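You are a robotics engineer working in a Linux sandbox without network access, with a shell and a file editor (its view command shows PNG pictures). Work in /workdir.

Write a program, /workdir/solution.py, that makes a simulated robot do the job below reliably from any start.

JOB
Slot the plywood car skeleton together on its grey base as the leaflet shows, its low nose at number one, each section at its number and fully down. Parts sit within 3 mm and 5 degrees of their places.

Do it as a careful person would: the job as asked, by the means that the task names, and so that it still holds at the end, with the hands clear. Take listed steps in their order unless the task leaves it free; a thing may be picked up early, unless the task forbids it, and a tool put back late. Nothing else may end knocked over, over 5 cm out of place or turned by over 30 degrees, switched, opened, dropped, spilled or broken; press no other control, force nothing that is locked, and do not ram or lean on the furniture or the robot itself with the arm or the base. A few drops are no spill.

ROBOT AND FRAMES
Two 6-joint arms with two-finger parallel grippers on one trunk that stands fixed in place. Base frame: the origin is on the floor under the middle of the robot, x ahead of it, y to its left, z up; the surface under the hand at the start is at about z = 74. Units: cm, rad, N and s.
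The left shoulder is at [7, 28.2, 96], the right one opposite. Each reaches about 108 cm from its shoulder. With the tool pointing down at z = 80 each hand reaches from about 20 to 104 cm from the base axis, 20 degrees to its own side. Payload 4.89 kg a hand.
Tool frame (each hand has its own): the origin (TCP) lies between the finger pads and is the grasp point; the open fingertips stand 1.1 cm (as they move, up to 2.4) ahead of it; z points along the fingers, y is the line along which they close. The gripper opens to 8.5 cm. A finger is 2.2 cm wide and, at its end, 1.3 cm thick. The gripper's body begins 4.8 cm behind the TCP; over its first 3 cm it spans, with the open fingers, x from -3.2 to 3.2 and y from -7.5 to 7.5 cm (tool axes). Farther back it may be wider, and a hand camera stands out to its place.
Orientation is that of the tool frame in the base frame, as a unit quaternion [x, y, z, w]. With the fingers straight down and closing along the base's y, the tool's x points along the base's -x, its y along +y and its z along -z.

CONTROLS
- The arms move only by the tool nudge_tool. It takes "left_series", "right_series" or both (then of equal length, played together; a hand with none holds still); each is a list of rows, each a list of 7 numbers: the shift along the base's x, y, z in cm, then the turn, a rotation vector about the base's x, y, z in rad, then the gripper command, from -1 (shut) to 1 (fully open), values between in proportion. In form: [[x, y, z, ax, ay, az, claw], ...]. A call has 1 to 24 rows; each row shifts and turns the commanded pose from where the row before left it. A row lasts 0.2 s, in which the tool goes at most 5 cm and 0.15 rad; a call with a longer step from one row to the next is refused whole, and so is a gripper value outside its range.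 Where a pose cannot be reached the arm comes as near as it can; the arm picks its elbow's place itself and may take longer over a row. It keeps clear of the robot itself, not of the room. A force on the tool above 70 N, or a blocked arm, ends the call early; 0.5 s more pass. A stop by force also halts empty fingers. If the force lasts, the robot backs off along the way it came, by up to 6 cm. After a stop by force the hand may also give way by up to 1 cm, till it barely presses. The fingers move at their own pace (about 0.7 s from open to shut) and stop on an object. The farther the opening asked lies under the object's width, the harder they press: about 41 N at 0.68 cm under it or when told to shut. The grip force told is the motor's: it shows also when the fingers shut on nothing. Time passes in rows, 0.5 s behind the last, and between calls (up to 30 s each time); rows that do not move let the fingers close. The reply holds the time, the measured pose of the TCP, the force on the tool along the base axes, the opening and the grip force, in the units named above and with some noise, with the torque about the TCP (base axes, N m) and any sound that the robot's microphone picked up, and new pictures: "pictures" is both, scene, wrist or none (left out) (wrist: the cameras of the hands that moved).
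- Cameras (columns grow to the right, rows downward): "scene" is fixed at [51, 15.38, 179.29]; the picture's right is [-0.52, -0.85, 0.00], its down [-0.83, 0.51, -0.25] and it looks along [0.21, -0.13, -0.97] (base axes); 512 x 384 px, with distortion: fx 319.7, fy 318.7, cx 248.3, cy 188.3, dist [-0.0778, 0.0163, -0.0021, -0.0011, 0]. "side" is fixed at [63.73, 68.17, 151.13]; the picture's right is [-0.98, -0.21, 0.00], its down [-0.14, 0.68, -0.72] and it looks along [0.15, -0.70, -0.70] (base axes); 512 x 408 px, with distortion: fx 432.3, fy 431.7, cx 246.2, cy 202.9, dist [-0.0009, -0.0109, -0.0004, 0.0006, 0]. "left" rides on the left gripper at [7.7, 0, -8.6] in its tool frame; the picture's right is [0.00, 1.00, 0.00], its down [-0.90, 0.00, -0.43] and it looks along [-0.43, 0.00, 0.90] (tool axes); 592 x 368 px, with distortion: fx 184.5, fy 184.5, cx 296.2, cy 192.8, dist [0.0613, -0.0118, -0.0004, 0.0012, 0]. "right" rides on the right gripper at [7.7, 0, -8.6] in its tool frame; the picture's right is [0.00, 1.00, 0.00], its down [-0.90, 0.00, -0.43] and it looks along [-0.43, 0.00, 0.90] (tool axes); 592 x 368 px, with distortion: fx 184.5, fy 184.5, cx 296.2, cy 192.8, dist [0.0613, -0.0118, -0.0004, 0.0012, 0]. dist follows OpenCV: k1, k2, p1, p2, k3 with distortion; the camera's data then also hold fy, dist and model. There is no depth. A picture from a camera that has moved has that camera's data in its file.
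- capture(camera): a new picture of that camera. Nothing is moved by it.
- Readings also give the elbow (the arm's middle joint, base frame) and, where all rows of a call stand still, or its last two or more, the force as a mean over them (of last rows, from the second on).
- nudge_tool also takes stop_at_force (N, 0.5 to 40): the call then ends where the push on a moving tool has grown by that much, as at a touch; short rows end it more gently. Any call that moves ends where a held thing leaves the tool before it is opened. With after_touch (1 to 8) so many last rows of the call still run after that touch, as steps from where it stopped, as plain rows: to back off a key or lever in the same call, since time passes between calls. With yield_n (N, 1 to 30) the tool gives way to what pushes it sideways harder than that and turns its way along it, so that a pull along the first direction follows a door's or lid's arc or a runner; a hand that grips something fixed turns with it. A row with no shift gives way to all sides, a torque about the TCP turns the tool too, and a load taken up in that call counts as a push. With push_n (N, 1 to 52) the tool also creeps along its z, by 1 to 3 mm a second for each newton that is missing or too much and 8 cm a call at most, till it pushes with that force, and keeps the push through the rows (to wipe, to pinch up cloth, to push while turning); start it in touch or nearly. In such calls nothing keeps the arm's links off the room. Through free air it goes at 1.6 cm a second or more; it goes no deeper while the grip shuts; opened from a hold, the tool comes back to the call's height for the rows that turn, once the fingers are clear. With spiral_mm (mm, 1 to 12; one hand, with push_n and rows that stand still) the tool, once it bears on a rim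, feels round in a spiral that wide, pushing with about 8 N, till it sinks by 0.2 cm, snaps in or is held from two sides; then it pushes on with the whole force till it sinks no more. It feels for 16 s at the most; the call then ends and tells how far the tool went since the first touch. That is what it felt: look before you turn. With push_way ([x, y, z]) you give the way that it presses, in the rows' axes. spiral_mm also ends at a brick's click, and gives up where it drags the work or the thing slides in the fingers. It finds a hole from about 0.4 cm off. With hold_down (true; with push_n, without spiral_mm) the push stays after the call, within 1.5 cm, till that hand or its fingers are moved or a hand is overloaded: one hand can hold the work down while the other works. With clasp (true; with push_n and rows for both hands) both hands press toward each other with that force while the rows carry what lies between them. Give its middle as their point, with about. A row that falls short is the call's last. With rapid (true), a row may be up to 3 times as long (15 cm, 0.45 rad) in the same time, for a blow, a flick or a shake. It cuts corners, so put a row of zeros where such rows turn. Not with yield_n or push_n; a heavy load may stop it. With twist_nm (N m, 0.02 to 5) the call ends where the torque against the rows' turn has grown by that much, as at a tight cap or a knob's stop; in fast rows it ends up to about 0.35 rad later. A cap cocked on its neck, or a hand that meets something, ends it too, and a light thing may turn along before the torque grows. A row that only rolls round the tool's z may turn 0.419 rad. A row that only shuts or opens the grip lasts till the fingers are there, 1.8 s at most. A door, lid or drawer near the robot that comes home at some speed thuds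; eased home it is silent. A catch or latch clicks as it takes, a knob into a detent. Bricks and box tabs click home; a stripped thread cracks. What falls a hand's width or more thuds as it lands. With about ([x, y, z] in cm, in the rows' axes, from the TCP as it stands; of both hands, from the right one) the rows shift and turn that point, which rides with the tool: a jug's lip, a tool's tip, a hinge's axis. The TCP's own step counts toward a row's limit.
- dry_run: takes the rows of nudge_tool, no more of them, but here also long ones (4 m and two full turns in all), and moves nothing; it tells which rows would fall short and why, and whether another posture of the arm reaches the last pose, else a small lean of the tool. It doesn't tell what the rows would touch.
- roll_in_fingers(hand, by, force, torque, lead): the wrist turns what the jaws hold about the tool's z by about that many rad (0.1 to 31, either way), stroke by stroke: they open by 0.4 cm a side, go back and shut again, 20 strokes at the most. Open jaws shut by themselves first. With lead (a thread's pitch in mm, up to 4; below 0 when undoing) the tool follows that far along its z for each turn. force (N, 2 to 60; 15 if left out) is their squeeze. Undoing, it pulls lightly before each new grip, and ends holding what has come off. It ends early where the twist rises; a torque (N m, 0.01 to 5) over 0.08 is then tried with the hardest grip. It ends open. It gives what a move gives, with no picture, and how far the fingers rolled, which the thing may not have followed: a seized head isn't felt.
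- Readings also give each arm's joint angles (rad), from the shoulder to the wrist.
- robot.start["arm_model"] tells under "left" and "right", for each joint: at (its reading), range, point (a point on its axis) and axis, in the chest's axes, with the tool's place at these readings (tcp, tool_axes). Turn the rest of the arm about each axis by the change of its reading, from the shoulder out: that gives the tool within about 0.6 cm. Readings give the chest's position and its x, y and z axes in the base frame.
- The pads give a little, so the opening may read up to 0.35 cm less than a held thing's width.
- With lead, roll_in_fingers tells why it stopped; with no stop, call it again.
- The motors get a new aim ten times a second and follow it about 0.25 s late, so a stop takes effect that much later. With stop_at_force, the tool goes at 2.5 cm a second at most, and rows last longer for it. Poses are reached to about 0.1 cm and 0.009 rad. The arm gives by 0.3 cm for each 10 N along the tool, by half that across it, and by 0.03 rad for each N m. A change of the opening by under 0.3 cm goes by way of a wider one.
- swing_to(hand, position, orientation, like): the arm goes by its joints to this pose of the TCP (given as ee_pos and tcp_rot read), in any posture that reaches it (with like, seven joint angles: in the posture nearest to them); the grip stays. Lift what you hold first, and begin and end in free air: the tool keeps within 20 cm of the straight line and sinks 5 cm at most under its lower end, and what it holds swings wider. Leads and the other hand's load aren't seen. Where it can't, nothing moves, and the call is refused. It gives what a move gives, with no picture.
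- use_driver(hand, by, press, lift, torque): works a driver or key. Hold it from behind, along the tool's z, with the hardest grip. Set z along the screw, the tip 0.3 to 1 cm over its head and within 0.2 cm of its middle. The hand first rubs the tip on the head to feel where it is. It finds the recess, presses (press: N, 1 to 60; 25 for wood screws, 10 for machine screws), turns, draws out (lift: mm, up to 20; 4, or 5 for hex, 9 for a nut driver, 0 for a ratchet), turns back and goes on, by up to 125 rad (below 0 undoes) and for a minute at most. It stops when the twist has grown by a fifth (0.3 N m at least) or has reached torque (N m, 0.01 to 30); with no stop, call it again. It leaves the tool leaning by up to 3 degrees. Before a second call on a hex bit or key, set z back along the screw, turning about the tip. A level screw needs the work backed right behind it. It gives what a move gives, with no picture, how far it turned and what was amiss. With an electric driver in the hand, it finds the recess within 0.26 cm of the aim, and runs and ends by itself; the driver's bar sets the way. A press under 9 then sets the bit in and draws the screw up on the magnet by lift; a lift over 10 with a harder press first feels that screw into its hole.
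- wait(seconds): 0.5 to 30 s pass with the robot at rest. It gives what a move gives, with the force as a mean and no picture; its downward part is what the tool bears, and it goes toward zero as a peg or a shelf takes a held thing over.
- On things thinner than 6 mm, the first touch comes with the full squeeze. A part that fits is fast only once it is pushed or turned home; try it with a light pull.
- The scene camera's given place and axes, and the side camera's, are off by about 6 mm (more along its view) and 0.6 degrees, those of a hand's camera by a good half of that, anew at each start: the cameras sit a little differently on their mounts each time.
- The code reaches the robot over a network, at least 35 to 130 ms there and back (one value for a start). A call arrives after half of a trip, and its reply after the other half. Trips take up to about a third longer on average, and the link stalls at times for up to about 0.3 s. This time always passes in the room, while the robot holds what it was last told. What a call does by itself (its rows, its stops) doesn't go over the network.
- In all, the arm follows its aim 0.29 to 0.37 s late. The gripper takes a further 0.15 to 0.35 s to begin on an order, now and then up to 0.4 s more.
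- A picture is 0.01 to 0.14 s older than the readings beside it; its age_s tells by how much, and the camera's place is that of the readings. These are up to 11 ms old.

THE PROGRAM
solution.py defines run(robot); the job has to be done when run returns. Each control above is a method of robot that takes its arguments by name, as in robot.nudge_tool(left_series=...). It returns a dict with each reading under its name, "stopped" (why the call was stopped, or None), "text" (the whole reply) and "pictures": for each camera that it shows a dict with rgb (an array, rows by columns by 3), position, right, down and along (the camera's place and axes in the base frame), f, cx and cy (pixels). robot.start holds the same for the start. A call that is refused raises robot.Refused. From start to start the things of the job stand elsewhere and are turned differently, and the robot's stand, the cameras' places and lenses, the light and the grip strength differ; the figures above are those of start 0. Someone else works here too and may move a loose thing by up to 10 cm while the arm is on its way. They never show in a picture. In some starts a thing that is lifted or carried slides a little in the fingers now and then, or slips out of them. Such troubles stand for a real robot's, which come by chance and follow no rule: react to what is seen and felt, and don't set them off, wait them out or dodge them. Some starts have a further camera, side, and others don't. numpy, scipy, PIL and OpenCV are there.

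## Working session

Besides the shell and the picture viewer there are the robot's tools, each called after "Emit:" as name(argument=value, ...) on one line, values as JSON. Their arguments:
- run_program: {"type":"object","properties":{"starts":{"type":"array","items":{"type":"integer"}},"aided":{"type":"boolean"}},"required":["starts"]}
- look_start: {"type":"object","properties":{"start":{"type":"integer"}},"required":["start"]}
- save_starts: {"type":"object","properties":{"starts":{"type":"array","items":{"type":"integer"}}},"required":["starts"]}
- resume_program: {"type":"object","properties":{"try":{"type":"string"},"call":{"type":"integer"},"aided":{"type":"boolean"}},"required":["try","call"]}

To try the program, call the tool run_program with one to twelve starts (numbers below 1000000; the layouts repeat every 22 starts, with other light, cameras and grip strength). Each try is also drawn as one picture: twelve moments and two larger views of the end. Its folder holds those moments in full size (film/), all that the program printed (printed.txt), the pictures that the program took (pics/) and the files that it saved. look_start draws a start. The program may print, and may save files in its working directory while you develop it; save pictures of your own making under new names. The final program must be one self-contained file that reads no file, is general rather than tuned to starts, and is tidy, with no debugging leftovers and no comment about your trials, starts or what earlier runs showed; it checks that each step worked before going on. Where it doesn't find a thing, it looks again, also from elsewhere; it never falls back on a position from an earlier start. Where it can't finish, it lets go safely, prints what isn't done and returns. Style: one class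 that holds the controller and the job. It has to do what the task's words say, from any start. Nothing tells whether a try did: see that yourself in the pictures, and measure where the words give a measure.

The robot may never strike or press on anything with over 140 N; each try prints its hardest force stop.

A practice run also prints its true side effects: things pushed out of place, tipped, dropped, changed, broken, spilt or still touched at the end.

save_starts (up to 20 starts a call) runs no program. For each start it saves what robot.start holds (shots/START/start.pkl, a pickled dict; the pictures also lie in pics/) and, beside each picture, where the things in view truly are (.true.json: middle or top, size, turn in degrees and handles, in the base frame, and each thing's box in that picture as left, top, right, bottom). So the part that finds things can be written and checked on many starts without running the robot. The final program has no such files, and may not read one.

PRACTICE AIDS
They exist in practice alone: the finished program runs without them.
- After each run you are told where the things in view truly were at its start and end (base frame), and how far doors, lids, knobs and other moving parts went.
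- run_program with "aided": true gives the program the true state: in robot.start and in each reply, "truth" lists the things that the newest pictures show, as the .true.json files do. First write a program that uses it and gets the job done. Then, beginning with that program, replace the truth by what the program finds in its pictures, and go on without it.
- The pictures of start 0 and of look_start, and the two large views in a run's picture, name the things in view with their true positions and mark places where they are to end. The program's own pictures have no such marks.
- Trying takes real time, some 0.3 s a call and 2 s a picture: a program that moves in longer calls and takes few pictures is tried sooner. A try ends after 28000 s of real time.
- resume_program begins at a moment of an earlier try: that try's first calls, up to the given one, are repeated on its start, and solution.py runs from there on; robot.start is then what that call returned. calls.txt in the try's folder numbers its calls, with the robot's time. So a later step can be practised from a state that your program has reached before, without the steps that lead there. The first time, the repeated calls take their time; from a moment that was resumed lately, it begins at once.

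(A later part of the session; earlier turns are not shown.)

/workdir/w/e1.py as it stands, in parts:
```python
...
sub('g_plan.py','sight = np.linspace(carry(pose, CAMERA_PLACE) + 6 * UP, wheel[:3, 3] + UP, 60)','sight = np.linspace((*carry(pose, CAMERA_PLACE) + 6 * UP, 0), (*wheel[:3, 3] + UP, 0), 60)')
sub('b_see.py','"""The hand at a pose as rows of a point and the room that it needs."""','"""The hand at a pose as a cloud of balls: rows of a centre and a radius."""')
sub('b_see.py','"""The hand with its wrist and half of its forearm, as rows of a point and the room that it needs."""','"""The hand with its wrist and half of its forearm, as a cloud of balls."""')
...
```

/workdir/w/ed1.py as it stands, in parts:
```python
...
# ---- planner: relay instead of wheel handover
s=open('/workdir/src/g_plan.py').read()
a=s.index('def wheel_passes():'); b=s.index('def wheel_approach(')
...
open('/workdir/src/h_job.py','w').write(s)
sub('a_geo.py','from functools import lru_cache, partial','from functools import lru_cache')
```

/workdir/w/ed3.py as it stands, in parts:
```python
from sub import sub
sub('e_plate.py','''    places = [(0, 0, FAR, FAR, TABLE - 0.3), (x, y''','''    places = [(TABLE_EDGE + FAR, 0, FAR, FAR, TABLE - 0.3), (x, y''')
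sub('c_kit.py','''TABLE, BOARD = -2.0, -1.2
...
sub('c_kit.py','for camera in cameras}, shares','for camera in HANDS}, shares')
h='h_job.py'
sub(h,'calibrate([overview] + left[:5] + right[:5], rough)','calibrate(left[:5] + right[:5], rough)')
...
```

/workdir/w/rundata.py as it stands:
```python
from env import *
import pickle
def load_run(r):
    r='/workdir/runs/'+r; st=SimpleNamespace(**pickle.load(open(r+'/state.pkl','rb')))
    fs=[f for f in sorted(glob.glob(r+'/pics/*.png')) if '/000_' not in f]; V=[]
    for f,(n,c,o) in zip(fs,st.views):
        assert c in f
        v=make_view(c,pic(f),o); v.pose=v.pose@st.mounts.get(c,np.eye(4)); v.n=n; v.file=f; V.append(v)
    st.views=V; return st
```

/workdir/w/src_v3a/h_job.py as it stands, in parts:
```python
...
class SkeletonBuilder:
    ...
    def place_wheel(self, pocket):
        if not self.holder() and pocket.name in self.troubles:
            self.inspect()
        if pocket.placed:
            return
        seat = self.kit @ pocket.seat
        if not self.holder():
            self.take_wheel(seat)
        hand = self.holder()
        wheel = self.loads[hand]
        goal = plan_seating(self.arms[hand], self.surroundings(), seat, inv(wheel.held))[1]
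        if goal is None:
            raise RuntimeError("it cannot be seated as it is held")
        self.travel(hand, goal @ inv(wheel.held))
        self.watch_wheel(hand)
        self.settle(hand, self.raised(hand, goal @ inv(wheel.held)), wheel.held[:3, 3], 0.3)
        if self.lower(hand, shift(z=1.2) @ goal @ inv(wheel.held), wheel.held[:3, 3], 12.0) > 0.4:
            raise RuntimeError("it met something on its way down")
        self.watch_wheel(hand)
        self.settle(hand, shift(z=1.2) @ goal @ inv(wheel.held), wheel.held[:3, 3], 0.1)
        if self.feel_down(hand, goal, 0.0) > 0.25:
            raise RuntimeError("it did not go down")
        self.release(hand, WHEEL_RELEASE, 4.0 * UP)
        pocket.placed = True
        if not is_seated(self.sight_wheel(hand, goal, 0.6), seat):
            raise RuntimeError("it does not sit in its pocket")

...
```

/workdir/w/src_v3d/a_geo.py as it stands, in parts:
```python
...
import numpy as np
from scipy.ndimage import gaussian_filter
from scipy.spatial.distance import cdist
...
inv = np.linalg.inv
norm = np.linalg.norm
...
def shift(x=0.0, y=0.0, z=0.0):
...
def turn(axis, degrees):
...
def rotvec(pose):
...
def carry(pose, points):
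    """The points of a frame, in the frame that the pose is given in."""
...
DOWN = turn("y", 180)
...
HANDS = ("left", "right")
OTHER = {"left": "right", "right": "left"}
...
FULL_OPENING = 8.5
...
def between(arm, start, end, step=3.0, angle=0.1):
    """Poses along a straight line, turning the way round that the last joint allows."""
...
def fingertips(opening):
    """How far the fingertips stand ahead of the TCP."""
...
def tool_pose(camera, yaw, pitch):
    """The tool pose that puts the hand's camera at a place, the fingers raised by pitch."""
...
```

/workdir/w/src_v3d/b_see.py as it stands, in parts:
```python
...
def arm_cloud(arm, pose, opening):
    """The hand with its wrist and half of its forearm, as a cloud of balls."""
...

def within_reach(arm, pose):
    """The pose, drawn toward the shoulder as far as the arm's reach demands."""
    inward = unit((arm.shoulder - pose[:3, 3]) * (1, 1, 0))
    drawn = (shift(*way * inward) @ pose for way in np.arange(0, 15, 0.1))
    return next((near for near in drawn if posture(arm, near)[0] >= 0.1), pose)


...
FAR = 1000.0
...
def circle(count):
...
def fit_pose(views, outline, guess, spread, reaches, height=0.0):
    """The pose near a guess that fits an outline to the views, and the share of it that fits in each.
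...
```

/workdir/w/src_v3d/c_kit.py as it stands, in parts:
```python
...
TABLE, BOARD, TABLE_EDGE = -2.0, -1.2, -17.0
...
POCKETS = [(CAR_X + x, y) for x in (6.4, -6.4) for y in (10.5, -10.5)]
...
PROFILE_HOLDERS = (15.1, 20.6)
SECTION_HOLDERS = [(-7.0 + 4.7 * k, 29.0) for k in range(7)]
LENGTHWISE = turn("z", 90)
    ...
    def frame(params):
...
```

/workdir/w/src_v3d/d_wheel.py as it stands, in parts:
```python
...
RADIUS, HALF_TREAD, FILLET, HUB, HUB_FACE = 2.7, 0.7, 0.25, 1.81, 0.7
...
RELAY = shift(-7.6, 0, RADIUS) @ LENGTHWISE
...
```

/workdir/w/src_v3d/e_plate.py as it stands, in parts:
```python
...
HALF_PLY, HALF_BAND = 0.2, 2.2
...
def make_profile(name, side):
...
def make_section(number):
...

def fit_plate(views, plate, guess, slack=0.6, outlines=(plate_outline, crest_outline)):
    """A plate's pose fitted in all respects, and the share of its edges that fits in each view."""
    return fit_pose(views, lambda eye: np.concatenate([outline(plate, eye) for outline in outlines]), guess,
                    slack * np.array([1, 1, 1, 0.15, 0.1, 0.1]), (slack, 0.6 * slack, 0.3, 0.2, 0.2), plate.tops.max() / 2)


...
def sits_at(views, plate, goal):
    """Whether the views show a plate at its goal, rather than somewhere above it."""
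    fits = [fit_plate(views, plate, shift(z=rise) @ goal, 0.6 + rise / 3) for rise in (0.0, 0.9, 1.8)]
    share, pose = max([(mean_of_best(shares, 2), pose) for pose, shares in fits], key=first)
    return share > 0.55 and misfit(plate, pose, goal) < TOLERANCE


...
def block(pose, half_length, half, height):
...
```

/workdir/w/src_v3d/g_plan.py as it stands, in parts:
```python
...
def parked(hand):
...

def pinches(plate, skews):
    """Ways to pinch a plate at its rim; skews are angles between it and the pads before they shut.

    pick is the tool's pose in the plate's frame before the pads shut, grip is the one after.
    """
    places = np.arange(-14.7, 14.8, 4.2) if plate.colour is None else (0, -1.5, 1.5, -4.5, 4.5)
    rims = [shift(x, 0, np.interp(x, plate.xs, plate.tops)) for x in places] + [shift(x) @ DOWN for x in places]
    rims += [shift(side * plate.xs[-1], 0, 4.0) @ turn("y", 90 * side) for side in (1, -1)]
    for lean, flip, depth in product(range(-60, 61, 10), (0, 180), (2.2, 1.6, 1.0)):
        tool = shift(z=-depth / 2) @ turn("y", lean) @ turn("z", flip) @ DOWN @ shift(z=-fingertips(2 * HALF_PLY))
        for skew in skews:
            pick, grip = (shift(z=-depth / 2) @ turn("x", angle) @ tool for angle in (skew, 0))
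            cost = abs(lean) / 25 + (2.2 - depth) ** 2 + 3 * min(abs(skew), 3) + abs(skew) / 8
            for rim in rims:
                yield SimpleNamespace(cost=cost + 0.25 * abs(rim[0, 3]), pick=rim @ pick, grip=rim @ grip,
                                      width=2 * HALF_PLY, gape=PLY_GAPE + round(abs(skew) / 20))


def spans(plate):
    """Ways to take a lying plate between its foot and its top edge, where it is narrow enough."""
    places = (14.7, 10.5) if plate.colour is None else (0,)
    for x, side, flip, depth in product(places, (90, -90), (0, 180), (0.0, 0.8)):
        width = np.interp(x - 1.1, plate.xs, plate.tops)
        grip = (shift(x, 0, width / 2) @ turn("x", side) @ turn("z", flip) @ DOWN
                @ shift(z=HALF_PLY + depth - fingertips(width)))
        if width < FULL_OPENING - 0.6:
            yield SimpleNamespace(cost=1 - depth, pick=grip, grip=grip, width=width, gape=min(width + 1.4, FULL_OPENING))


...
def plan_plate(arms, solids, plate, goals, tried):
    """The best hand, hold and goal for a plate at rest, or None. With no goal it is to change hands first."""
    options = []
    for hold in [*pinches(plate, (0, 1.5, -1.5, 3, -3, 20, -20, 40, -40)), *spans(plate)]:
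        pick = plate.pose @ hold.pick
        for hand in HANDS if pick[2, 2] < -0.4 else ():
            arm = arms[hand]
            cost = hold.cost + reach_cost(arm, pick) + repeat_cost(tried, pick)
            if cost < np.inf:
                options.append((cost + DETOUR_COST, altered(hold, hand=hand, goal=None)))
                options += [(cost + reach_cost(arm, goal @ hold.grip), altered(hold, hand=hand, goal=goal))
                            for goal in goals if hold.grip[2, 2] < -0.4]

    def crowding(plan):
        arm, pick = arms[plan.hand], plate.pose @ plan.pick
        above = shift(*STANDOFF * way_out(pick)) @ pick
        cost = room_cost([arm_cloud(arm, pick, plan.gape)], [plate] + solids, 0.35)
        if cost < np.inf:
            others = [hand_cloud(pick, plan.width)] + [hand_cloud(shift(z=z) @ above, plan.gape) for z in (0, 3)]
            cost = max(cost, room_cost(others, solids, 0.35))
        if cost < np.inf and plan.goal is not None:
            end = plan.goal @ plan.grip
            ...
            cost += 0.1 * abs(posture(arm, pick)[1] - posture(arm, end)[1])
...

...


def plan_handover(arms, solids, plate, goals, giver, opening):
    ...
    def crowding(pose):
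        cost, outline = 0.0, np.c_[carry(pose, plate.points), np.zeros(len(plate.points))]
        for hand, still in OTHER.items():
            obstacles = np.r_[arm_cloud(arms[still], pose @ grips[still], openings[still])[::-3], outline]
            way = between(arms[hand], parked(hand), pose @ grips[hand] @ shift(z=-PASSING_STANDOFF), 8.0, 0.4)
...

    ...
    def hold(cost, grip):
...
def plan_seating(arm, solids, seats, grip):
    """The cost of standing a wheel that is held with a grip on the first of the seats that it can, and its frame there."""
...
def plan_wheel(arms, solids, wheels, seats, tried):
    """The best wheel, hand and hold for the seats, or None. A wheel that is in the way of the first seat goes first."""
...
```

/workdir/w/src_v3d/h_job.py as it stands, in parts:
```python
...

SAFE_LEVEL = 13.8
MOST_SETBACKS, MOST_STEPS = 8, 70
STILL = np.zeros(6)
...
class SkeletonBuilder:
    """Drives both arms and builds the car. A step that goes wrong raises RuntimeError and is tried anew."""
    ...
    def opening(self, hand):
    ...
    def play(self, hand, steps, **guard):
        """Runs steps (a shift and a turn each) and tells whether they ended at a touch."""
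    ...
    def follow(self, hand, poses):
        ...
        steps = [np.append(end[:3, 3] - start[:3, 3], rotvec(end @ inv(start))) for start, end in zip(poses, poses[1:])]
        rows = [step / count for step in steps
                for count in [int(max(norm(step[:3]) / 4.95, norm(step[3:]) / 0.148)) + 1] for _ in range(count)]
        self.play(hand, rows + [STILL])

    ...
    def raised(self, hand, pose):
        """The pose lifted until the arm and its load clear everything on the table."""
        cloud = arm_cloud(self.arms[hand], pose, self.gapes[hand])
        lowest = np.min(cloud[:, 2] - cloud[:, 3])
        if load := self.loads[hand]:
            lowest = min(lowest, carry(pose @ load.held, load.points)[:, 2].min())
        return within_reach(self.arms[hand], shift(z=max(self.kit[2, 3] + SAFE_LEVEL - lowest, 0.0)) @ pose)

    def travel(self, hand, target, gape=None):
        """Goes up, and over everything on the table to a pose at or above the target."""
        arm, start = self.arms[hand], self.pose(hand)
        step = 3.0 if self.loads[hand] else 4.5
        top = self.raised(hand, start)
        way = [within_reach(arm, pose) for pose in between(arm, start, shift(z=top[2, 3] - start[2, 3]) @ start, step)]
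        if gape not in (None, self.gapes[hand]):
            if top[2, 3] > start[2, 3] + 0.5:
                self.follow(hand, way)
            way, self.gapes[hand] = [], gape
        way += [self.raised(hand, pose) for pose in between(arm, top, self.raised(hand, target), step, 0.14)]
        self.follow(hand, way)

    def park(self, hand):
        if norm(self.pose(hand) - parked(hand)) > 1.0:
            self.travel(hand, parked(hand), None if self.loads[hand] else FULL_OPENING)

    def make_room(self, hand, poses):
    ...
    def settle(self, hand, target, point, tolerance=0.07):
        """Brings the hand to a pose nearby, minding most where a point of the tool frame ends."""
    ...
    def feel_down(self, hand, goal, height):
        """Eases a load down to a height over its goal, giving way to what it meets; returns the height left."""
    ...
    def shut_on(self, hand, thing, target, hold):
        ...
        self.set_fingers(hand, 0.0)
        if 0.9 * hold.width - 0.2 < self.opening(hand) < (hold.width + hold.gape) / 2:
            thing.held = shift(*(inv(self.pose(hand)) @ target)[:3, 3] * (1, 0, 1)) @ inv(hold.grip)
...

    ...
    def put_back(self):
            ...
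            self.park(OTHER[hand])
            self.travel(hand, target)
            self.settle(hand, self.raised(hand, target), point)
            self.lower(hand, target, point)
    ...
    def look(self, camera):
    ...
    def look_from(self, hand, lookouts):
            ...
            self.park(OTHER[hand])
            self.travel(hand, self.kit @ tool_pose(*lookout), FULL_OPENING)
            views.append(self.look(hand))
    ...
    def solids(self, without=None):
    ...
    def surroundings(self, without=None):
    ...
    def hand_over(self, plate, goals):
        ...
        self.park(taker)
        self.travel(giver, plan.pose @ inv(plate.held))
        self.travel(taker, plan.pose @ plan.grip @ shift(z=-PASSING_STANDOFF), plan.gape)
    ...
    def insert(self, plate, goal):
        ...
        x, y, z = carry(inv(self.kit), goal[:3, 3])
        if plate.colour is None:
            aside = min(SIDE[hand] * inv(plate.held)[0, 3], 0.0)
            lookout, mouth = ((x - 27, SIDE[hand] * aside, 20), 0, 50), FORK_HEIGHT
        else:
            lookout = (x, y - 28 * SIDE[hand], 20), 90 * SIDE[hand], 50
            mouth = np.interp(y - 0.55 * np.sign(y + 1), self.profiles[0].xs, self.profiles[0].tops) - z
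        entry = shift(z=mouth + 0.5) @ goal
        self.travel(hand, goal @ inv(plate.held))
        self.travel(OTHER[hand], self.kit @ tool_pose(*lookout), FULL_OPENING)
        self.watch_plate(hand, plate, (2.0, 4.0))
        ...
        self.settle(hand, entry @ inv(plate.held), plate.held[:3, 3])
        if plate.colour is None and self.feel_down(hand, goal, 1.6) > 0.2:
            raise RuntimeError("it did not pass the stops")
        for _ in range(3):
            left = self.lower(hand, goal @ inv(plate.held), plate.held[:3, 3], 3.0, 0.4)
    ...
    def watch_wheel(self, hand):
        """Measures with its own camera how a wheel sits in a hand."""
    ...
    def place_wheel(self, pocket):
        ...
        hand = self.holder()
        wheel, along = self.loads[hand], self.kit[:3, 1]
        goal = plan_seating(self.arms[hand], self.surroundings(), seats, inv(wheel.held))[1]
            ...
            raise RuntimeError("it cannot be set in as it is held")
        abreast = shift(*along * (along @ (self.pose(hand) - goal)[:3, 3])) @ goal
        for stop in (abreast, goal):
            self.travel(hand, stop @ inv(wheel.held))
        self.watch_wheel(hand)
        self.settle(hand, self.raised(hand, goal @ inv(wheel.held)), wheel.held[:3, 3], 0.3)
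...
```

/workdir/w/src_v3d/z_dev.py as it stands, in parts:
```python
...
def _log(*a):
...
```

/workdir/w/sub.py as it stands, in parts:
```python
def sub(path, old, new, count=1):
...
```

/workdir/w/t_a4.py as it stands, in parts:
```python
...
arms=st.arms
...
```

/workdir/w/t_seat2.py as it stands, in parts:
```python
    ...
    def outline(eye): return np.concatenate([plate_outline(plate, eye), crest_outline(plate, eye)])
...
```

```bash
cd /workdir/w && python3 - <<'E'
from sub import sub
sub('e_plate.py','''def fit_plate(views, plate, guess, slack=0.6, outlines=(plate_outline, crest_outline)):
    """A plate's pose fitted in all respects, and the share of its edges that fits in each view."""
    return fit_pose(views, lambda eye: np.concatenate([outline(plate, eye) for outline in outlines]), guess,
                    slack * np.array([1, 1, 1, 0.15, 0.1, 0.1]), (slack, 0.6 * slack, 0.3, 0.2, 0.2), plate.tops.max() / 2)
''','''def fit_plate(views, plate, guess, slack=0.6, outlines=(plate_outline, crest_outline), sideways=1.0):
    """A plate's fitted pose, and the share of its edges that fits in each view; sideways scales the slack off its plane."""
    spread = slack * np.array([1, sideways, 1, 0.15 * sideways ** 0.5, 0.1, 0.1 * sideways])
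    return fit_pose(views, lambda eye: np.concatenate([outline(plate, eye) for outline in outlines]), guess,
                    spread, (slack, 0.6 * slack, 0.3, 0.2, 0.2), plate.tops.max() / 2)
''')
sub('e_plate.py','0.6 + rise / 3) for rise','0.6 + rise / 3, sideways=0.1) for rise')
open('/workdir/src/e_plate.py','a').write('''

def overlap(solid, cloud):
    """How far a cloud has to rise to pass over a solid; one that is not upright counts as the box round it."""
    if solid.pose[2, 2] < 0.99:
        ranges = solid.xs[[0, -1]], (-solid.half, solid.half), (solid.feet.min(), solid.tops.max())
        corners = carry(solid.pose, list(product(*ranges)))
        solid = block(shift(*corners.mean(0)[:2]), *np.ptp(corners, axis=0)[:2] / 2, corners[:, 2].max())
    (x, y, z), radius = carry(inv(solid.pose), cloud[:, :3]).T, cloud[:, 3]
    near = np.maximum(np.abs(x) - solid.xs[-1], np.abs(y) - solid.half) < radius + 0.6
    return np.max((np.interp(x, solid.xs, solid.tops) + radius - z)[near], initial=-FAR)
''')
sub('a_geo.py','from scipy.ndimage import gaussian_filter','from scipy.ndimage import gaussian_filter, maximum_filter1d')
sub('h_job.py','SAFE_LEVEL = 13.8','SAFE_LEVEL, HEADROOM = 13.8, 2.0')
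sub('h_job.py','''        """The pose lifted until the arm and its load clear everything on the table."""
        cloud = arm_cloud(self.arms[hand], pose, self.gapes[hand])
        lowest = np.min(cloud[:, 2] - cloud[:, 3])
        if load := self.loads[hand]:
            lowest = min(lowest, carry(pose @ load.held, load.points)[:, 2].min())
        return within_reach(self.arms[hand], shift(z=max(self.kit[2, 3] + SAFE_LEVEL - lowest, 0.0)) @ pose)

    def travel(self, hand, target, gape=None):
        """Goes up, and over everything on the table to a pose at or above the target."""
        arm, start = self.arms[hand], self.pose(hand)
        step = 3.0 if self.loads[hand] else 4.5
        top = self.raised(hand, start)
        way = [within_reach(arm, pose) for pose in between(arm, start, shift(z=top[2, 3] - start[2, 3]) @ start, step)]
        if gape not in (None, self.gapes[hand]):
            if top[2, 3] > start[2, 3] + 0.5:
                self.follow(hand, way)
            way, self.gapes[hand] = [], gape
        way += [self.raised(hand, pose) for pose in between(arm, top, self.raised(hand, target), step, 0.14)]
        self.follow(hand, way)

    def park(self, hand):
        if norm(self.pose(hand) - parked(hand)) > 1.0:
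            self.travel(hand, parked(hand), None if self.loads[hand] else FULL_OPENING)
''','''        """The pose lifted until an empty hand clears everything on the table, and a loaded one what lies under it."""
        arm, load = self.arms[hand], self.loads[hand]
        for _ in range(2):
            if load:
                cloud = np.r_[arm_cloud(arm, pose, self.opening(hand)), outline_cloud(load, pose @ load.held)]
                lift = HEADROOM + max(overlap(solid, cloud) for solid in self.surroundings(load))
            else:
                cloud = arm_cloud(arm, pose, self.gapes[hand])
                lift = self.kit[2, 3] + SAFE_LEVEL - np.min(cloud[:, 2] - cloud[:, 3])
            pose = within_reach(arm, shift(z=max(lift, 0.0)) @ pose)
        return pose

    def ascent(self, hand, height):
        """Poses that take a hand straight up to a height."""
        arm, start = self.arms[hand], self.pose(hand)
        return [within_reach(arm, pose) for pose in between(arm, start, shift(z=max(height - start[2, 3], 0.0)) @ start)]

    def travel(self, hand, target, gape=FULL_OPENING):
        """Takes an empty hand up, and over everything on the table to a pose at or above the target."""
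        top = self.raised(hand, self.pose(hand))
        way = self.ascent(hand, top[2, 3])
        if gape != self.gapes[hand]:
            if top[2, 3] > self.pose(hand)[2, 3] + 0.5:
                self.follow(hand, way)
            way, self.gapes[hand] = [], gape
        way += [self.raised(hand, pose) for pose in between(self.arms[hand], top, self.raised(hand, target), 4.5, 0.14)]
        self.follow(hand, way)

    def haul(self, hand, goal):
        """Carries a load to its goal or over it, no higher than it must: first across the kit, then along it."""
        arm, start, along = self.arms[hand], self.pose(hand), self.kit[:3, 1]
        end = goal @ inv(self.loads[hand].held)
        abreast = shift(*along * (along @ (start @ self.loads[hand].held - goal)[:3, 3])) @ end
        way = [start] + between(arm, start, abreast, 1.0, 0.05) + between(arm, abreast, end, 1.0, 0.05)
        heights = maximum_filter1d([self.raised(hand, pose)[2, 3] for pose in way], 7)
        way = [within_reach(arm, shift(z=height - pose[2, 3]) @ pose) for height, pose in zip(heights, way)]
        self.follow(hand, self.ascent(hand, heights[0]) + way[::-2][::-1])

    def park(self, hand):
        if norm(self.pose(hand) - parked(hand)) > 1.0 and not self.loads[hand]:
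            self.travel(hand, parked(hand))
''')
sub('h_job.py','''            self.travel(hand, target)
            self.settle(hand, self.raised(hand, target), point)''','''            self.haul(hand, load.origin)
            self.settle(hand, self.raised(hand, target), point)''')
sub('h_job.py','self.travel(hand, self.kit @ tool_pose(*lookout), FULL_OPENING)','self.travel(hand, self.kit @ tool_pose(*lookout))')
sub('h_job.py','self.travel(giver, plan.pose @ inv(plate.held))','self.haul(giver, plan.pose)')
sub('h_job.py','''        self.travel(hand, goal @ inv(plate.held))
        self.travel(OTHER[hand], self.kit @ tool_pose(*lookout), FULL_OPENING)''','''        self.haul(hand, goal)
        self.travel(OTHER[hand], self.kit @ tool_pose(*lookout))''')
sub('h_job.py','''        abreast = shift(*along * (along @ (self.pose(hand) - goal)[:3, 3])) @ goal
        for stop in (abreast, goal):
            self.travel(hand, stop @ inv(wheel.held))
''','''        self.haul(hand, goal)
''')
sub('h_job.py','wheel, along = self.loads[hand], self.kit[:3, 1]','wheel = self.loads[hand]')
sub('h_job.py','''        if plate.colour is None and self.feel_down(hand, goal, 1.6) > 0.2:
            raise RuntimeError("it did not pass the stops")
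''','''        if plate.colour is None:
            if self.feel_down(hand, goal, 1.2) > 0.2:
                raise RuntimeError("it did not pass the stops")
            plate.held = inv(self.pose(hand)) @ shift(z=carry(self.pose(hand), plate.held[:3, 3])[2] - z_goal) @ goal
''')
sub('b_see.py','''def within_reach(arm, pose):''','''def outline_cloud(thing, pose):
    return np.c_[carry(pose, thing.points), np.zeros(len(thing.points))]


def within_reach(arm, pose):''')
sub('g_plan.py','''        cost, outline = 0.0, np.c_[carry(pose, plate.points), np.zeros(len(plate.points))]
''','''        cost = 0.0
''')
sub('g_plan.py','openings[still])[::-3], outline]','openings[still])[::-3], outline_cloud(plate, pose)]')
sub('h_job.py','[2] - z_goal) @ goal','[2] - goal[2, 3]) @ goal')
E
grep -n "def haul" -B3 -A12 ../src/h_job.py | head -5; cat t_a4.py | head -60
```

```text
117-        way += [self.raised(hand, pose) for pose in between(self.arms[hand], top, self.raised(hand, target), 4.5, 0.14)]
118-        self.follow(hand, way)
119-
120:    def haul(self, hand, goal):
121-        """Carries a load to its goal or over it, no higher than it must: first across the kit, then along it."""
from rundata import *
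st=SimpleNamespace(**pickle.load(open('/workdir/runs/016_start11/state.pkl','rb')))
arms=st.arms
for x,y in ((72,-9.5),(72,10.5),(77,-4.5),(77,10.5)):
    kit=shift(x,y,76)
    print(x,y,[ [round(posture(arms[h],kit@tool_pose(*l))[0]) for h in HANDS] for l in CAR_LOOKOUTS])
    b=SimpleNamespace(); profs=[make_profile('a',1),make_profile('b',-1)]; secs=[make_section(n) for n in range(1,8)]
    for p,hx in zip(profs,PROFILE_HOLDERS): p.pose=kit@shift(hx,0,BOARD)@LENGTHWISE
    for s,k in zip(secs,(1,3,6,4,5,2,0)): s.pose=kit@shift(*SECTION_HOLDERS[k],BOARD)@LENGTHWISE
    seated=[]
    for p in profs+secs:
        if p is secs[0]:
            for name,w in (('flat27',kit@shift(27,-8.6,-1.3)@turn('x',90)),('flat3',kit@shift(3,-36,-1.3)@turn('x',90)),('flat30',kit@shift(30.3,-20.3,-1.3)@turn('x',90)),('up',kit@shift(28.5,-1.8,.7)@turn('z',-120))):
                o=[]
                for q in POCKETS:
                    pl=plan_wheel(arms,fixtures(kit)+profs+secs,[w],kit@shift(*q,RADIUS)@LENGTHWISE,[])
                    o.append(None if pl is None else (pl.hand[0],pl.index,(pl.frame@pl.grip)[:3,2].round(1).tolist()))
                print('    ',name,o)
            seated=[wheel_solid(kit@shift(*q,RADIUS)@LENGTHWISE) for q in POCKETS]
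        t=time.time(); pl=plan_plate(arms,fixtures(kit)+seated+[o for o in profs+secs if o is not p],p,list(kit@p.seats),[])
        print('  ',p.name,pl.hand,round(pl.cost,1),'HANDOVER' if pl.goal is None else '',f'{time.time()-t:.1f}s',end=';')
        p.pose=kit@p.seats[0]
    print()
```

```bash
cd /workdir && sed -n 76,330p runs/022_start37/log.txt | grep -E "locate_plate|plan_|!! place|g0.0  ->" | cut -c1-250 | head -40
```

```text
!! place_plate RuntimeError('it slipped out of the fingers')
   locate_plate 0.81 [15.25 -0.2   1.53] x[0.0, 1.0, -0.0] y[-0.12, -0.0, -0.99] z[-0.99, 0.0, 0.12] (5s)
   plan_plate (1s) cost=14.5 width=0.4 gape=3.1 hand=right grip [ 2.1   0.   11.33] [ 0.  0. -1.]
#82 t171 R n1 d[0. 0. 0.] r0.000 g0.0  -> [4.32 1.95 3.99] F[-0.52, -0.44, 3.46] T[0.13, -0.64, -0.11] o1.87 26.0N
!! place_plate RuntimeError('the fingers did not close on it')
   locate_plate 0.83 [15.32 -0.17  1.51] x[0.0, 1.0, -0.0] y[-0.12, -0.0, -0.99] z[-0.99, 0.0, 0.12] (0s)
   plan_plate (1s) cost=14.5 width=0.4 gape=3.1 hand=right grip [ 2.1  -0.   11.33] [-0.  0. -1.]
#123 t264 R n1 d[0. 0. 0.] r0.000 g0.0  -> [4.56 1.91 4.07] F[-0.74, -0.74, 4.07] T[0.12, -0.65, -0.09] o1.88 25.5N
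!! place_plate RuntimeError('the fingers did not close on it')
   locate_plate 0.83 [15.44 -0.17  1.49] x[-0.0, 1.0, -0.0] y[-0.12, -0.0, -0.99] z[-0.99, 0.0, 0.12] (1s)
   plan_plate (1s) cost=15.6 width=0.4 gape=3.1 hand=right grip [-6.3   0.   11.31] [ 0.  0. -1.]
#163 t351 R n1 d[0. 0. 0.] r0.000 g0.0  -> [ 4.7  -6.41  3.99] F[-0.35, -0.08, 3.61] T[-0.16, -0.64, 0.14] o1.81 26.2N
!! place_plate RuntimeError('the fingers did not close on it')
   locate_plate 0.83 [15.45 -0.18  1.48] x[0.0, 1.0, -0.0] y[-0.12, -0.0, -0.99] z[-0.99, 0.0, 0.12] (0s)
```

```bash
cd /workdir/w && python3 - <<'E'
from sub import sub
sub('h_job.py','self.opening(hand) < (hold.width + hold.gape) / 2','self.opening(hand) < hold.gape - 0.35')
sub('h_job.py','MOST_SETBACKS, MOST_STEPS = 8, 70','MOST_SETBACKS, MOST_STEPS = 12, 100')
sub('h_job.py','''        rows = [step / count for step in steps
                for count in [int(max(norm(step[:3]) / 4.95, norm(step[3:]) / 0.148)) + 1] for _ in range(count)]''',
'''        stride = 2.5 if self.loads[hand] else 4.95
        rows = [step / count for step in steps
                for count in [int(max(norm(step[:3]) / stride, norm(step[3:]) / 0.148)) + 1] for _ in range(count)]''')
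sub('h_job.py','''        return [within_reach(arm, pose) for pose in between(arm, start, shift(z=max(height - start[2, 3], 0.0)) @ start)]''',
'''        top = shift(z=max(height - start[2, 3], 0.0)) @ start
        return [within_reach(arm, pose) for pose in between(arm, start, top, 2.4 if self.loads[hand] else 4.5)]''')
sub('h_job.py','''        self.haul(hand, goal)
        self.watch_wheel(hand)
        self.settle(hand, self.raised(hand, goal @ inv(wheel.held)), wheel.held[:3, 3], 0.3)
''','''        self.haul(hand, goal)
        self.settle(hand, self.raised(hand, goal @ inv(wheel.held)), wheel.held[:3, 3], 0.3)
''')
sub('g_plan.py','''def pinches(plate, skews):
    """Ways to pinch a plate at its rim; skews are angles between it and the pads before they shut.

    pick is the tool's pose in the plate's frame before the pads shut, grip is the one after.
    """
    places = np.arange(-14.7, 14.8, 4.2) if plate.colour is None else (0, -1.5, 1.5, -4.5, 4.5)
    rims = [shift(x, 0, np.interp(x, plate.xs, plate.tops)) for x in places] + [shift(x) @ DOWN for x in places]
    rims += [shift(side * plate.xs[-1], 0, 4.0) @ turn("y", 90 * side) for side in (1, -1)]
    for lean''','''def rims(plate):
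    """Frames on a plate's rim where it can be taken, each with its z pointing outward."""
    places = np.arange(-14.7, 14.8, 4.2) if plate.colour is None else (0, -1.5, 1.5, -4.5, 4.5)
    return ([shift(x, 0, np.interp(x, plate.xs, plate.tops)) for x in places] + [shift(x) @ DOWN for x in places]
            + [shift(side * plate.xs[-1], 0, 4.0) @ turn("y", 90 * side) for side in (1, -1)])


def pinches(plate, skews):
    """Ways to pinch a plate at its rim; skews are angles between it and the pads before they shut.

    pick is the tool's pose in the plate's frame before the pads shut, grip is the one after.
    """
    places = rims(plate)
    for lean''')
sub('g_plan.py','            for rim in rims:\n','            for rim in places:\n')
sub('g_plan.py','''def spans(plate):''','''def scoops(plate):
    """Ways to take a plate that lies low: one finger goes just under its rim, and lifts it as the pads shut."""
    places, gape, side = rims(plate), 5.2, np.sign(plate.pose[2, 1])
    for lean, flip, skew, depth in product((0, 25, -25), (0, 180), range(30, 61, 10), (2.0, 1.4, 0.9)):
        tool = shift(z=-depth) @ turn("y", lean) @ turn("z", flip) @ DOWN @ shift(z=-fingertips(gape))
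        for rim in places:
            up = side * rim[1, 1]
            pick = shift(y=-up * HALF_PLY) @ turn("x", -up * skew) @ shift(y=up * (gape / 2 - 0.15)) @ tool
            yield SimpleNamespace(cost=10 + skew / 8 + abs(lean) / 25 + 2 * (2.2 - depth) ** 2 + 0.25 * abs(rim[0, 3]),
                                  pick=rim @ pick, grip=rim @ tool, width=2 * HALF_PLY, gape=gape)


def spans(plate):''')
sub('g_plan.py','''(0, 180), (0.0, 0.8)):''','''(0, 180), (0.15, 0.8)):''')
sub('g_plan.py','''yield SimpleNamespace(cost=1 - depth, pick=grip''','''yield SimpleNamespace(cost=(20 if plate.colour is None else 1) - depth, pick=grip''')
sub('g_plan.py','''20, -20, 40, -40)), *spans(plate)]:''','''20, -20, 40, -40)), *scoops(plate), *spans(plate)]:''')
E
cat > ../src/zz_drops.txt <<'E'

# ---- dev: practise recovery by opening the fingers on the way
_DROP = {}; _RNG = [None]; _INHAUL = [False]
_haul = SkeletonBuilder.haul; _follow = SkeletonBuilder.follow
def _haul_drop(b, hand, goal):
    name = getattr(b.loads[hand], 'name', None) or [p.name for p in b.pockets if not p.placed][0]
    _INHAUL[0] = name if _DROP.get(name, 0) > 0 else False
    try: _haul(b, hand, goal)
    finally: _INHAUL[0] = False
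def _follow_drop(b, hand, poses):
    if not _INHAUL[0]: return _follow(b, hand, poses)
    name = _INHAUL[0]; _DROP[name] -= 1
    poses = [b.pose(hand)] + poses + [poses[-1]] * 3
    steps = [np.append(e[:3, 3] - s[:3, 3], rotvec(e @ inv(s))) for s, e in zip(poses, poses[1:])]
    steps = [st / c for st in steps for c in [int(max(norm(st[:3]) / 2.5, norm(st[3:]) / 0.148)) + 1] for _ in range(c)]
    k = _RNG[0].integers(0, len(steps) - 2)
    g = min((b.opening(hand) + 0.6) / 4.25 - 1, 1)
    rows = [list(map(float, st)) + [-1.0 if i < k else float(g)] for i, st in enumerate(steps[:k + 4])]
    _log('   DROP', name, k, len(steps))
    for f in range(0, len(rows), 24): b.readings = b.robot.nudge_tool(**{hand + '_series': rows[f:f + 24]})
    b.play(hand, [STILL] * 6)
SkeletonBuilder.haul = _haul_drop; SkeletonBuilder.follow = _follow_drop
_unf = SkeletonBuilder.unfinished; _bld = SkeletonBuilder.build
def _build(b):
    rng = _RNG[0] = np.random.default_rng(int(abs(b.readings['left_ee_pos'][0]) * 1000) + _SEED)
    _DROP.clear(); keep = {'A': 2, 'B': 6, 'C': 13}[_MODE[-1]]
    for m, stage in zip('ABC', (b.profiles, b.pockets, b.sections)):
        for p in stage: _DROP[p.name] = int(m in _MODE)
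    names = [p.name for p in (b.profiles + b.pockets + b.sections)[:keep]]
    SkeletonBuilder.unfinished = lambda s: [x for x in _unf(s) if x[1].name in names and (len(x[1].setbacks) < 6 or x[0] is s.profiles)]
    _bld(b); b.look('scene')
SkeletonBuilder.build = _build
E
cat > t_h1.py <<'E'
from rundata import *
st=SimpleNamespace(**pickle.load(open('/workdir/runs/022_start35/state.pkl','rb')))
class B(SkeletonBuilder):
    def pose(s,hand): return s.at
    def opening(s,hand): return s.op
    def follow(s,hand,poses):
        l=s.loads[hand]; print('   ',len(poses),' '.join('%.0f,%.0f,%.1f'%(*carry(inv(s.kit)@p@l.held,l.points).mean(0)[:2],carry(inv(s.kit)@p@l.held,l.points)[:,2].min()) for p in poses[::2]+poses[-1:]))
for x,y in ((72,.5),(77,10.5)):
    b=B.__new__(B); kit=b.kit=shift(x,y,76); b.arms=st.arms; b.loads=dict.fromkeys(HANDS); b.gapes=dict.fromkeys(HANDS,0)
    b.profiles=[make_profile('a',1),make_profile('b',-1)]; b.sections=[make_section(n) for n in range(1,8)]
    b.pockets=[SimpleNamespace(seat=shift(x,y,RADIUS)@LENGTHWISE,placed=False) for x,y in POCKETS]; b.loose_wheels=[]
    for p,hx in zip(b.profiles,PROFILE_HOLDERS): p.pose=kit@shift(hx,0,BOARD)@LENGTHWISE; p.resting=True
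    for s,k in zip(b.sections,(1,3,6,4,5,2,0)): s.pose=kit@shift(*SECTION_HOLDERS[k],BOARD)@LENGTHWISE; s.resting=True
    for p in b.profiles+b.sections:
        if p is b.sections[0]:
            b.loose_wheels=[kit@shift(3.5,-36,-1.3)@turn('x',90),kit@shift(22,-26,1.5)@turn('z',57),kit@shift(-6,-23,1.5)@turn('z',-131),kit@shift(19,-35,.7)@turn('z',86)]
            for q in b.pockets:
                seats=(kit@q.seat,kit@RELAY); pl=plan_wheel(b.arms,b.solids(),b.loose_wheels,seats,[])
                b.loose_wheels=[w for w in b.loose_wheels if w is not pl.wheel]
                l=b.loads[pl.hand]=SimpleNamespace(held=inv(pl.grip),points=RADIUS*circle(12)[:,[0,2,1]]); b.op=5.4; b.at=shift(z=2.8)@pl.frame@pl.grip
                goal=plan_seating(b.arms[pl.hand],b.surroundings(),seats,pl.grip)[1]
                print('wheel',pl.hand,pl.index,(goal@pl.grip)[:3,2].round(1)); t=time.time(); b.haul(pl.hand,goal); b.loads[pl.hand]=None; q.placed=True
        t=time.time(); pl=plan_plate(b.arms,b.surroundings(p),p,list(kit@p.seats),[]); t1=time.time()
        p.resting=False; p.held=inv(pl.grip); b.loads[pl.hand]=p; b.op=.4; b.at=shift(z=2.8)@p.pose@pl.grip
        print(p.name,pl.hand,round(pl.cost,1),f'{t1-t:.1f}s'); b.haul(pl.hand,pl.goal); b.loads[pl.hand]=None
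        p.pose=kit@p.seats[0]; p.resting=True
    print(time.time()-t1)
E
python3 t_h1.py
```

```text
a left 0.9 1.0s
    8 15,-1,3.4 12,-1,3.4 9,-1,2.8 5,-1,4.6 4,-1,4.6
b left 2.5 0.9s
    14 21,-1,3.4 19,-1,3.4 15,-1,3.4 11,-1,3.4 7,-1,13.7 3,-1,13.7 -1,-1,4.6 -2,-1,4.6
wheel left 9 [ 0. -0. -1.]
    28 -6,-23,1.6 -5,-23,1.6 -2,-23,1.6 0,-22,4.4 1,-20,7.4 2,-18,8.8 4,-16,9.3 6,-14,9.3 7,-11,4.6 7,-7,3.4 7,-3,3.4 7,1,3.4 7,5,3.4 7,9,2.8 7,10,2.8
wheel right 5 [-0.3  0.  -0.9]
    42 22,-26,1.6 21,-26,1.6 20,-26,1.6 20,-26,1.6 19,-26,1.6 18,-26,1.6 17,-26,1.6 16,-26,1.2 15,-26,0.9 14,-26,1.2 13,-26,1.2 12,-26,1.6 11,-26,1.6 11,-26,1.6 10,-26,1.6 9,-26,1.6 8,-26,0.5 7,-24,0.5 7,-20,1.7 7,-16,2.4 7,-12,2.8 7,-10,2.8
wheel right 26 [ 0. -0. -1.]
    37 19,-35,0.8 16,-35,0.8 12,-35,0.7 8,-35,1.4 4,-35,1.4 0,-35,1.4 -3,-35,0.3 -5,-33,0.5 -5,-29,1.6 -5,-25,1.6 -5,-21,1.7 -5,-17,2.4 -5,-13,2.9 -5,-9,3.6 -5,-5,3.9 -5,-1,3.9 -5,3,3.9 -5,7,3.4 -5,10,2.8 -5,10,2.8
wheel right 13 [ 0.6 -0.  -0.8]
    42 4,-36,1.5 3,-36,1.3 3,-36,0.9 2,-36,0.6 1,-36,0.3 1,-36,0.1 0,-36,-0.1 -1,-36,-0.2 -1,-36,-0.2 -2,-36,-0.3 -3,-36,-0.3 -3,-36,-0.2 -4,-36,-0.1 -5,-36,-0.1 -5,-36,0.0 -5,-32,1.2 -5,-28,1.6 -5,-24,1.6 -5,-20,1.7 -5,-16,2.4 -5,-12,2.8 -5,-10,2.8
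section 1 left 0.0 1.0s
    27 -2,29,2.9 -2,29,4.2 -2,29,4.2 -1,29,10.1 -1,29,10.3 -1,29,10.3 -0,29,10.3 0,29,10.3 1,29,10.3 1,28,10.3 1,24,10.3 1,20,8.3 1,16,8.3 1,13,8.5 1,13,8.5
section 2 left 0.0 1.0s
    28 7,29,3.2 7,29,3.2 6,29,10.1 5,29,10.3 4,29,10.3 3,29,10.3 3,29,10.3 2,29,10.3 1,29,10.3 1,26,10.3 1,22,10.1 1,18,7.7 1,14,8.8 1,10,9.6 1,8,9.6
section 3 left 0.0 0.7s
    112 21,29,2.4 21,29,2.4 20,29,11.1 19,29,11.1 18,29,11.2 17,29,11.4 16,29,11.4 15,29,11.4 15,29,11.4 14,29,11.4 13,29,11.4 12,29,11.4 11,29,11.4 10,29,11.4 10,29,11.4 9,29,11.0 8,29,2.4 7,29,2.4 6,29,10.1 5,29,10.3 4,29,10.3 4,29,10.3 3,29,10.3 2,29,10.3 1,29,10.3 -2,29,10.3 1,27,10.3 1,27,10.3 1,26,10.3 1,25,10.1 1,24,9.1 1,23,6.5 1,23,10.3 1,22,10.3 1,21,10.3 1,20,10.1 1,20,8.0 1,19,7.5 1,18,7.1 1,17,7.0 1,16,8.1 1,16,8.8 1,15,9.1 1,14,9.7 1,13,10.5 1,12,11.4 1,12,11.4 1,11,9.8 1,10,9.8 1,9,12.9 1,9,12.9 1,8,12.9 1,7,12.8 1,6,12.5 1,5,12.4 1,5,12.4 1,4,12.1
section 4 left 0.0 0.9s
    112 12,29,2.4 11,29,2.4 11,29,2.4 11,29,2.4 10,29,2.4 10,29,10.0 9,29,10.3 9,29,10.3 8,29,10.3 8,29,10.3 7,29,10.3 7,29,10.3 6,29,10.3 6,29,10.3 6,29,9.9 5,29,8.0 5,29,1.3 4,29,10.3 4,29,10.3 3,29,10.3 3,29,10.3 2,29,10.3 2,29,10.3 1,29,10.3 1,29,10.3 -2,29,10.3 1,27,10.3 1,26,10.3 1,25,10.2 1,24,9.9 1,23,8.0 1,23,6.6 1,22,10.3 1,21,10.3 1,20,10.3 1,19,9.0 1,18,8.5 1,17,8.2 1,16,8.2 1,15,8.2 1,14,8.8 1,13,9.2 1,12,9.8 1,12,10.7 1,11,12.5 1,10,12.9 1,9,12.9 1,8,12.5 1,7,12.5 1,6,13.7 1,5,13.7 1,4,13.7 1,3,13.7 1,2,13.6 1,1,13.7 1,0,13.7 1,-0,13.3
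section 5 left 0.4 1.0s
    35 16,29,2.4 16,29,2.4 14,29,2.4 12,29,2.4 10,29,9.3 8,29,10.3 6,29,10.3 4,29,10.3 2,29,10.3 1,27,10.3 1,23,10.3 1,19,7.0 1,15,8.8 1,11,9.8 1,8,12.5 1,4,13.8 1,-0,13.8 1,-4,13.4 1,-4,13.4
section 6 left 0.4 1.5s
    37 2,29,2.4 2,29,2.4 2,29,2.4 2,29,2.4 2,29,2.4 2,29,2.4 1,29,2.4 1,29,2.4 1,29,2.4 1,27,2.4 1,23,1.2 1,19,7.1 1,15,8.8 1,11,9.8 1,7,12.5 1,3,13.8 1,-1,13.8 1,-4,13.5 1,-8,12.9 1,-8,12.9
section 7 left 3.5 6.5s
    124 -7,29,2.6 -7,29,2.5 -7,29,2.3 -7,29,2.1 -7,29,1.8 -7,29,1.4 -6,29,1.2 -6,29,1.0 -6,29,0.8 -6,29,1.9 -5,29,2.7 -5,29,2.9 -5,29,2.8 -5,29,2.6 -4,28,2.4 -4,28,2.3 -3,28,2.4 -3,28,2.6 -3,28,2.4 -2,28,1.8 -2,28,2.5 -1,28,2.7 -1,28,2.7 -1,28,2.7 -0,28,2.7 -0,28,2.7 0,28,2.5 0,28,2.5 1,29,2.3 -8,31,2.5 1,29,2.7 -4,29,2.4 1,26,2.4 1,24,2.2 1,23,2.0 1,22,4.6 1,20,6.9 0,19,8.1 0,17,9.1 0,16,8.8 0,15,10.3 -0,14,10.3 -0,12,10.3 -0,11,10.1 -0,10,10.2 -0,9,10.1 -0,8,10.0 -0,7,10.1 -0,6,10.2 -0,5,10.9 -0,3,11.5 -0,2,12.2 0,1,13.2 0,-0,13.7 0,-2,13.9 1,-3,13.6 1,-4,13.5 1,-6,13.3 1,-7,13.0 1,-9,12.8 1,-10,12.5 1,-12,11.4 1,-13,11.1
1.1161127090454102
a left 1.3 0.9s
    8 15,-1,3.4 12,-1,3.4 9,-1,2.8 5,-1,4.6 4,-1,4.6
b left 2.9 0.7s
    14 21,-1,3.4 19,-1,3.4 15,-1,3.4 11,-1,3.4 7,-1,13.7 3,-1,13.7 -1,-1,4.6 -2,-1,4.6
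wheel left 9 [ 0. -0. -1.]
    28 -6,-23,1.6 -5,-23,1.6 -2,-23,1.4 1,-23,2.5 3,-22,4.6 4,-20,8.0 5,-18,8.0 7,-15,4.6 7,-11,2.9 7,-7,3.4 7,-3,3.4 7,1,3.4 7,5,3.4 7,9,2.8 7,10,2.8
wheel right 27 [-0.   0.2 -1. ]
    97 19,-35,0.8 18,-35,0.8 18,-35,0.8 17,-35,0.8 16,-35,0.8 16,-35,0.7 15,-35,0.7 14,-35,0.6 13,-35,0.5 13,-35,0.5 12,-35,0.4 11,-35,0.4 11,-35,0.3 10,-35,0.3 9,-35,0.2 8,-35,1.4 8,-35,1.4 7,-35,1.4 7,-34,1.4 7,-33,0.0 7,-32,0.5 7,-32,0.5 7,-31,0.5 7,-30,0.5 7,-29,0.5 7,-28,0.5 7,-28,0.5 7,-27,0.5 7,-26,0.5 7,-25,0.5 7,-24,0.5 7,-24,0.5 7,-23,1.1 7,-22,2.3 7,-21,2.8 7,-21,4.2 7,-20,6.3 7,-19,7.1 7,-18,7.7 7,-18,7.9 7,-17,8.0 7,-16,8.2 7,-15,8.4 7,-14,8.6 7,-14,8.7 7,-13,8.8 7,-12,8.8 7,-11,4.5 7,-10,3.1 7,-10,3.1
wheel right 13 [ 0.6 -0.  -0.8]
    52 4,-36,1.5 3,-36,1.2 2,-36,0.8 2,-36,0.5 1,-36,0.2 1,-36,0.1 -0,-36,-0.1 -1,-36,-0.2 -1,-36,-0.3 -2,-36,-0.3 -3,-36,-0.3 -3,-36,-0.2 -4,-36,-0.1 -5,-36,-0.0 -5,-35,0.3 -5,-31,1.6 -5,-27,1.6 -5,-23,1.6 -5,-19,1.7 -5,-15,2.8 -5,-11,2.8 -5,-7,2.8 -5,-3,1.7 -5,1,1.7 -5,5,2.4 -5,9,2.8 -5,10,2.8
wheel right 21 [ 0.5 -0.  -0.9]
    24 22,-26,1.6 20,-26,1.6 16,-26,1.6 12,-26,1.6 8,-26,1.6 4,-26,1.6 0,-26,1.6 -3,-26,1.6 -5,-24,1.6 -5,-20,1.7 -5,-16,2.4 -5,-12,2.8 -5,-10,2.8
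section 1 left 0.0 0.9s
    27 -2,29,2.9 -2,29,4.2 -2,29,4.2 -1,29,10.1 -1,29,10.3 -1,29,10.3 -0,29,10.3 0,29,10.3 1,29,10.3 1,28,10.3 1,24,10.3 1,20,8.3 1,16,8.3 1,13,8.5 1,13,8.5
section 2 left 0.0 0.8s
    28 7,29,3.2 7,29,3.2 6,29,10.1 5,29,10.3 4,29,10.3 3,29,10.3 3,29,10.3 2,29,10.3 1,29,10.3 1,26,10.3 1,22,10.1 1,18,7.7 1,14,8.8 1,10,9.6 1,8,9.6
section 3 left 9.4 1.7s
    30 20,29,2.4 18,29,11.1 17,29,11.1 14,29,11.4 12,29,11.4 9,29,11.4 7,29,11.4 4,29,11.4 2,29,10.3 1,26,10.3 1,22,10.1 1,18,7.7 1,14,8.9 1,10,10.3 1,6,12.1 1,4,12.1
section 4 left 0.0 0.8s
    33 12,29,2.4 11,29,2.4 10,29,2.4 8,29,7.5 7,29,10.3 6,29,10.3 4,29,10.3 3,29,10.3 2,29,10.3 1,27,10.3 1,23,10.3 1,19,6.9 1,15,8.8 1,12,9.8 1,8,12.5 1,4,13.1 1,0,13.3 1,0,13.3
section 5 left 0.4 0.9s
    35 16,29,2.4 16,29,2.4 14,29,2.4 12,29,2.4 10,29,9.3 8,29,10.3 6,29,10.3 4,29,10.3 2,29,10.3 1,27,10.3 1,23,10.3 1,19,7.0 1,15,8.8 1,11,9.8 1,8,12.5 1,4,13.8 1,-0,13.8 1,-4,13.4 1,-4,13.4
section 6 left 0.4 1.4s
    112 2,29,2.4 2,29,2.4 2,29,2.4 2,29,2.4 2,29,2.4 2,29,2.4 2,29,2.4 2,29,2.4 2,29,2.4 2,29,2.4 2,29,2.4 2,29,2.4 2,29,2.4 2,29,2.4 2,29,2.4 2,29,2.4 1,29,2.4 1,29,2.4 1,29,2.4 1,29,2.4 1,29,2.4 1,29,2.4 1,29,2.4 1,29,8.6 1,29,8.6 1,28,8.6 1,27,2.4 1,25,2.4 1,24,2.4 1,23,4.6 1,22,4.6 1,21,5.0 1,20,8.4 1,18,8.8 1,17,9.0 1,16,9.1 1,15,9.2 1,14,9.2 1,12,9.3 1,11,9.3 1,10,10.0 1,9,11.1 1,8,12.5 1,6,13.2 1,5,13.8 1,4,13.8 1,3,13.8 1,2,13.8 1,1,13.8 1,-1,13.8 1,-2,13.8 1,-3,13.8 1,-4,13.8 1,-5,13.7 1,-7,13.5 1,-8,13.2 1,-8,12.6
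section 7 left 3.5 5.5s
    124 -7,29,2.6 -7,29,2.5 -7,29,2.3 -7,29,2.1 -7,29,1.8 -7,29,1.4 -6,29,1.2 -6,29,1.0 -6,29,0.8 -6,29,1.9 -5,29,2.7 -5,29,2.9 -5,29,2.8 -5,29,2.6 -4,28,2.4 -4,28,2.3 -3,28,2.4 -3,28,2.6 -3,28,2.4 -2,28,1.8 -2,28,2.5 -1,28,2.7 -1,28,2.7 -1,28,2.7 -0,28,2.7 -0,28,2.7 0,28,2.5 0,28,2.5 1,29,2.3 1,29,2.5 -10,29,2.7 1,27,2.4 1,26,2.4 1,24,2.2 1,23,2.0 1,22,4.6 1,20,6.9 0,19,8.1 0,17,9.1 0,16,8.8 0,15,10.3 -0,14,10.3 -0,12,10.3 -0,11,10.1 -0,10,10.2 -0,9,10.1 -0,8,10.0 -0,7,10.1 -0,6,10.2 -0,5,10.9 -0,3,11.5 -0,2,12.2 0,1,13.2 0,-0,13.7 0,-2,13.9 1,-3,13.6 1,-4,13.5 1,-6,13.3 1,-7,13.0 1,-9,12.8 1,-10,12.5 1,-12,11.4 1,-13,11.1
1.0306134223937988
```

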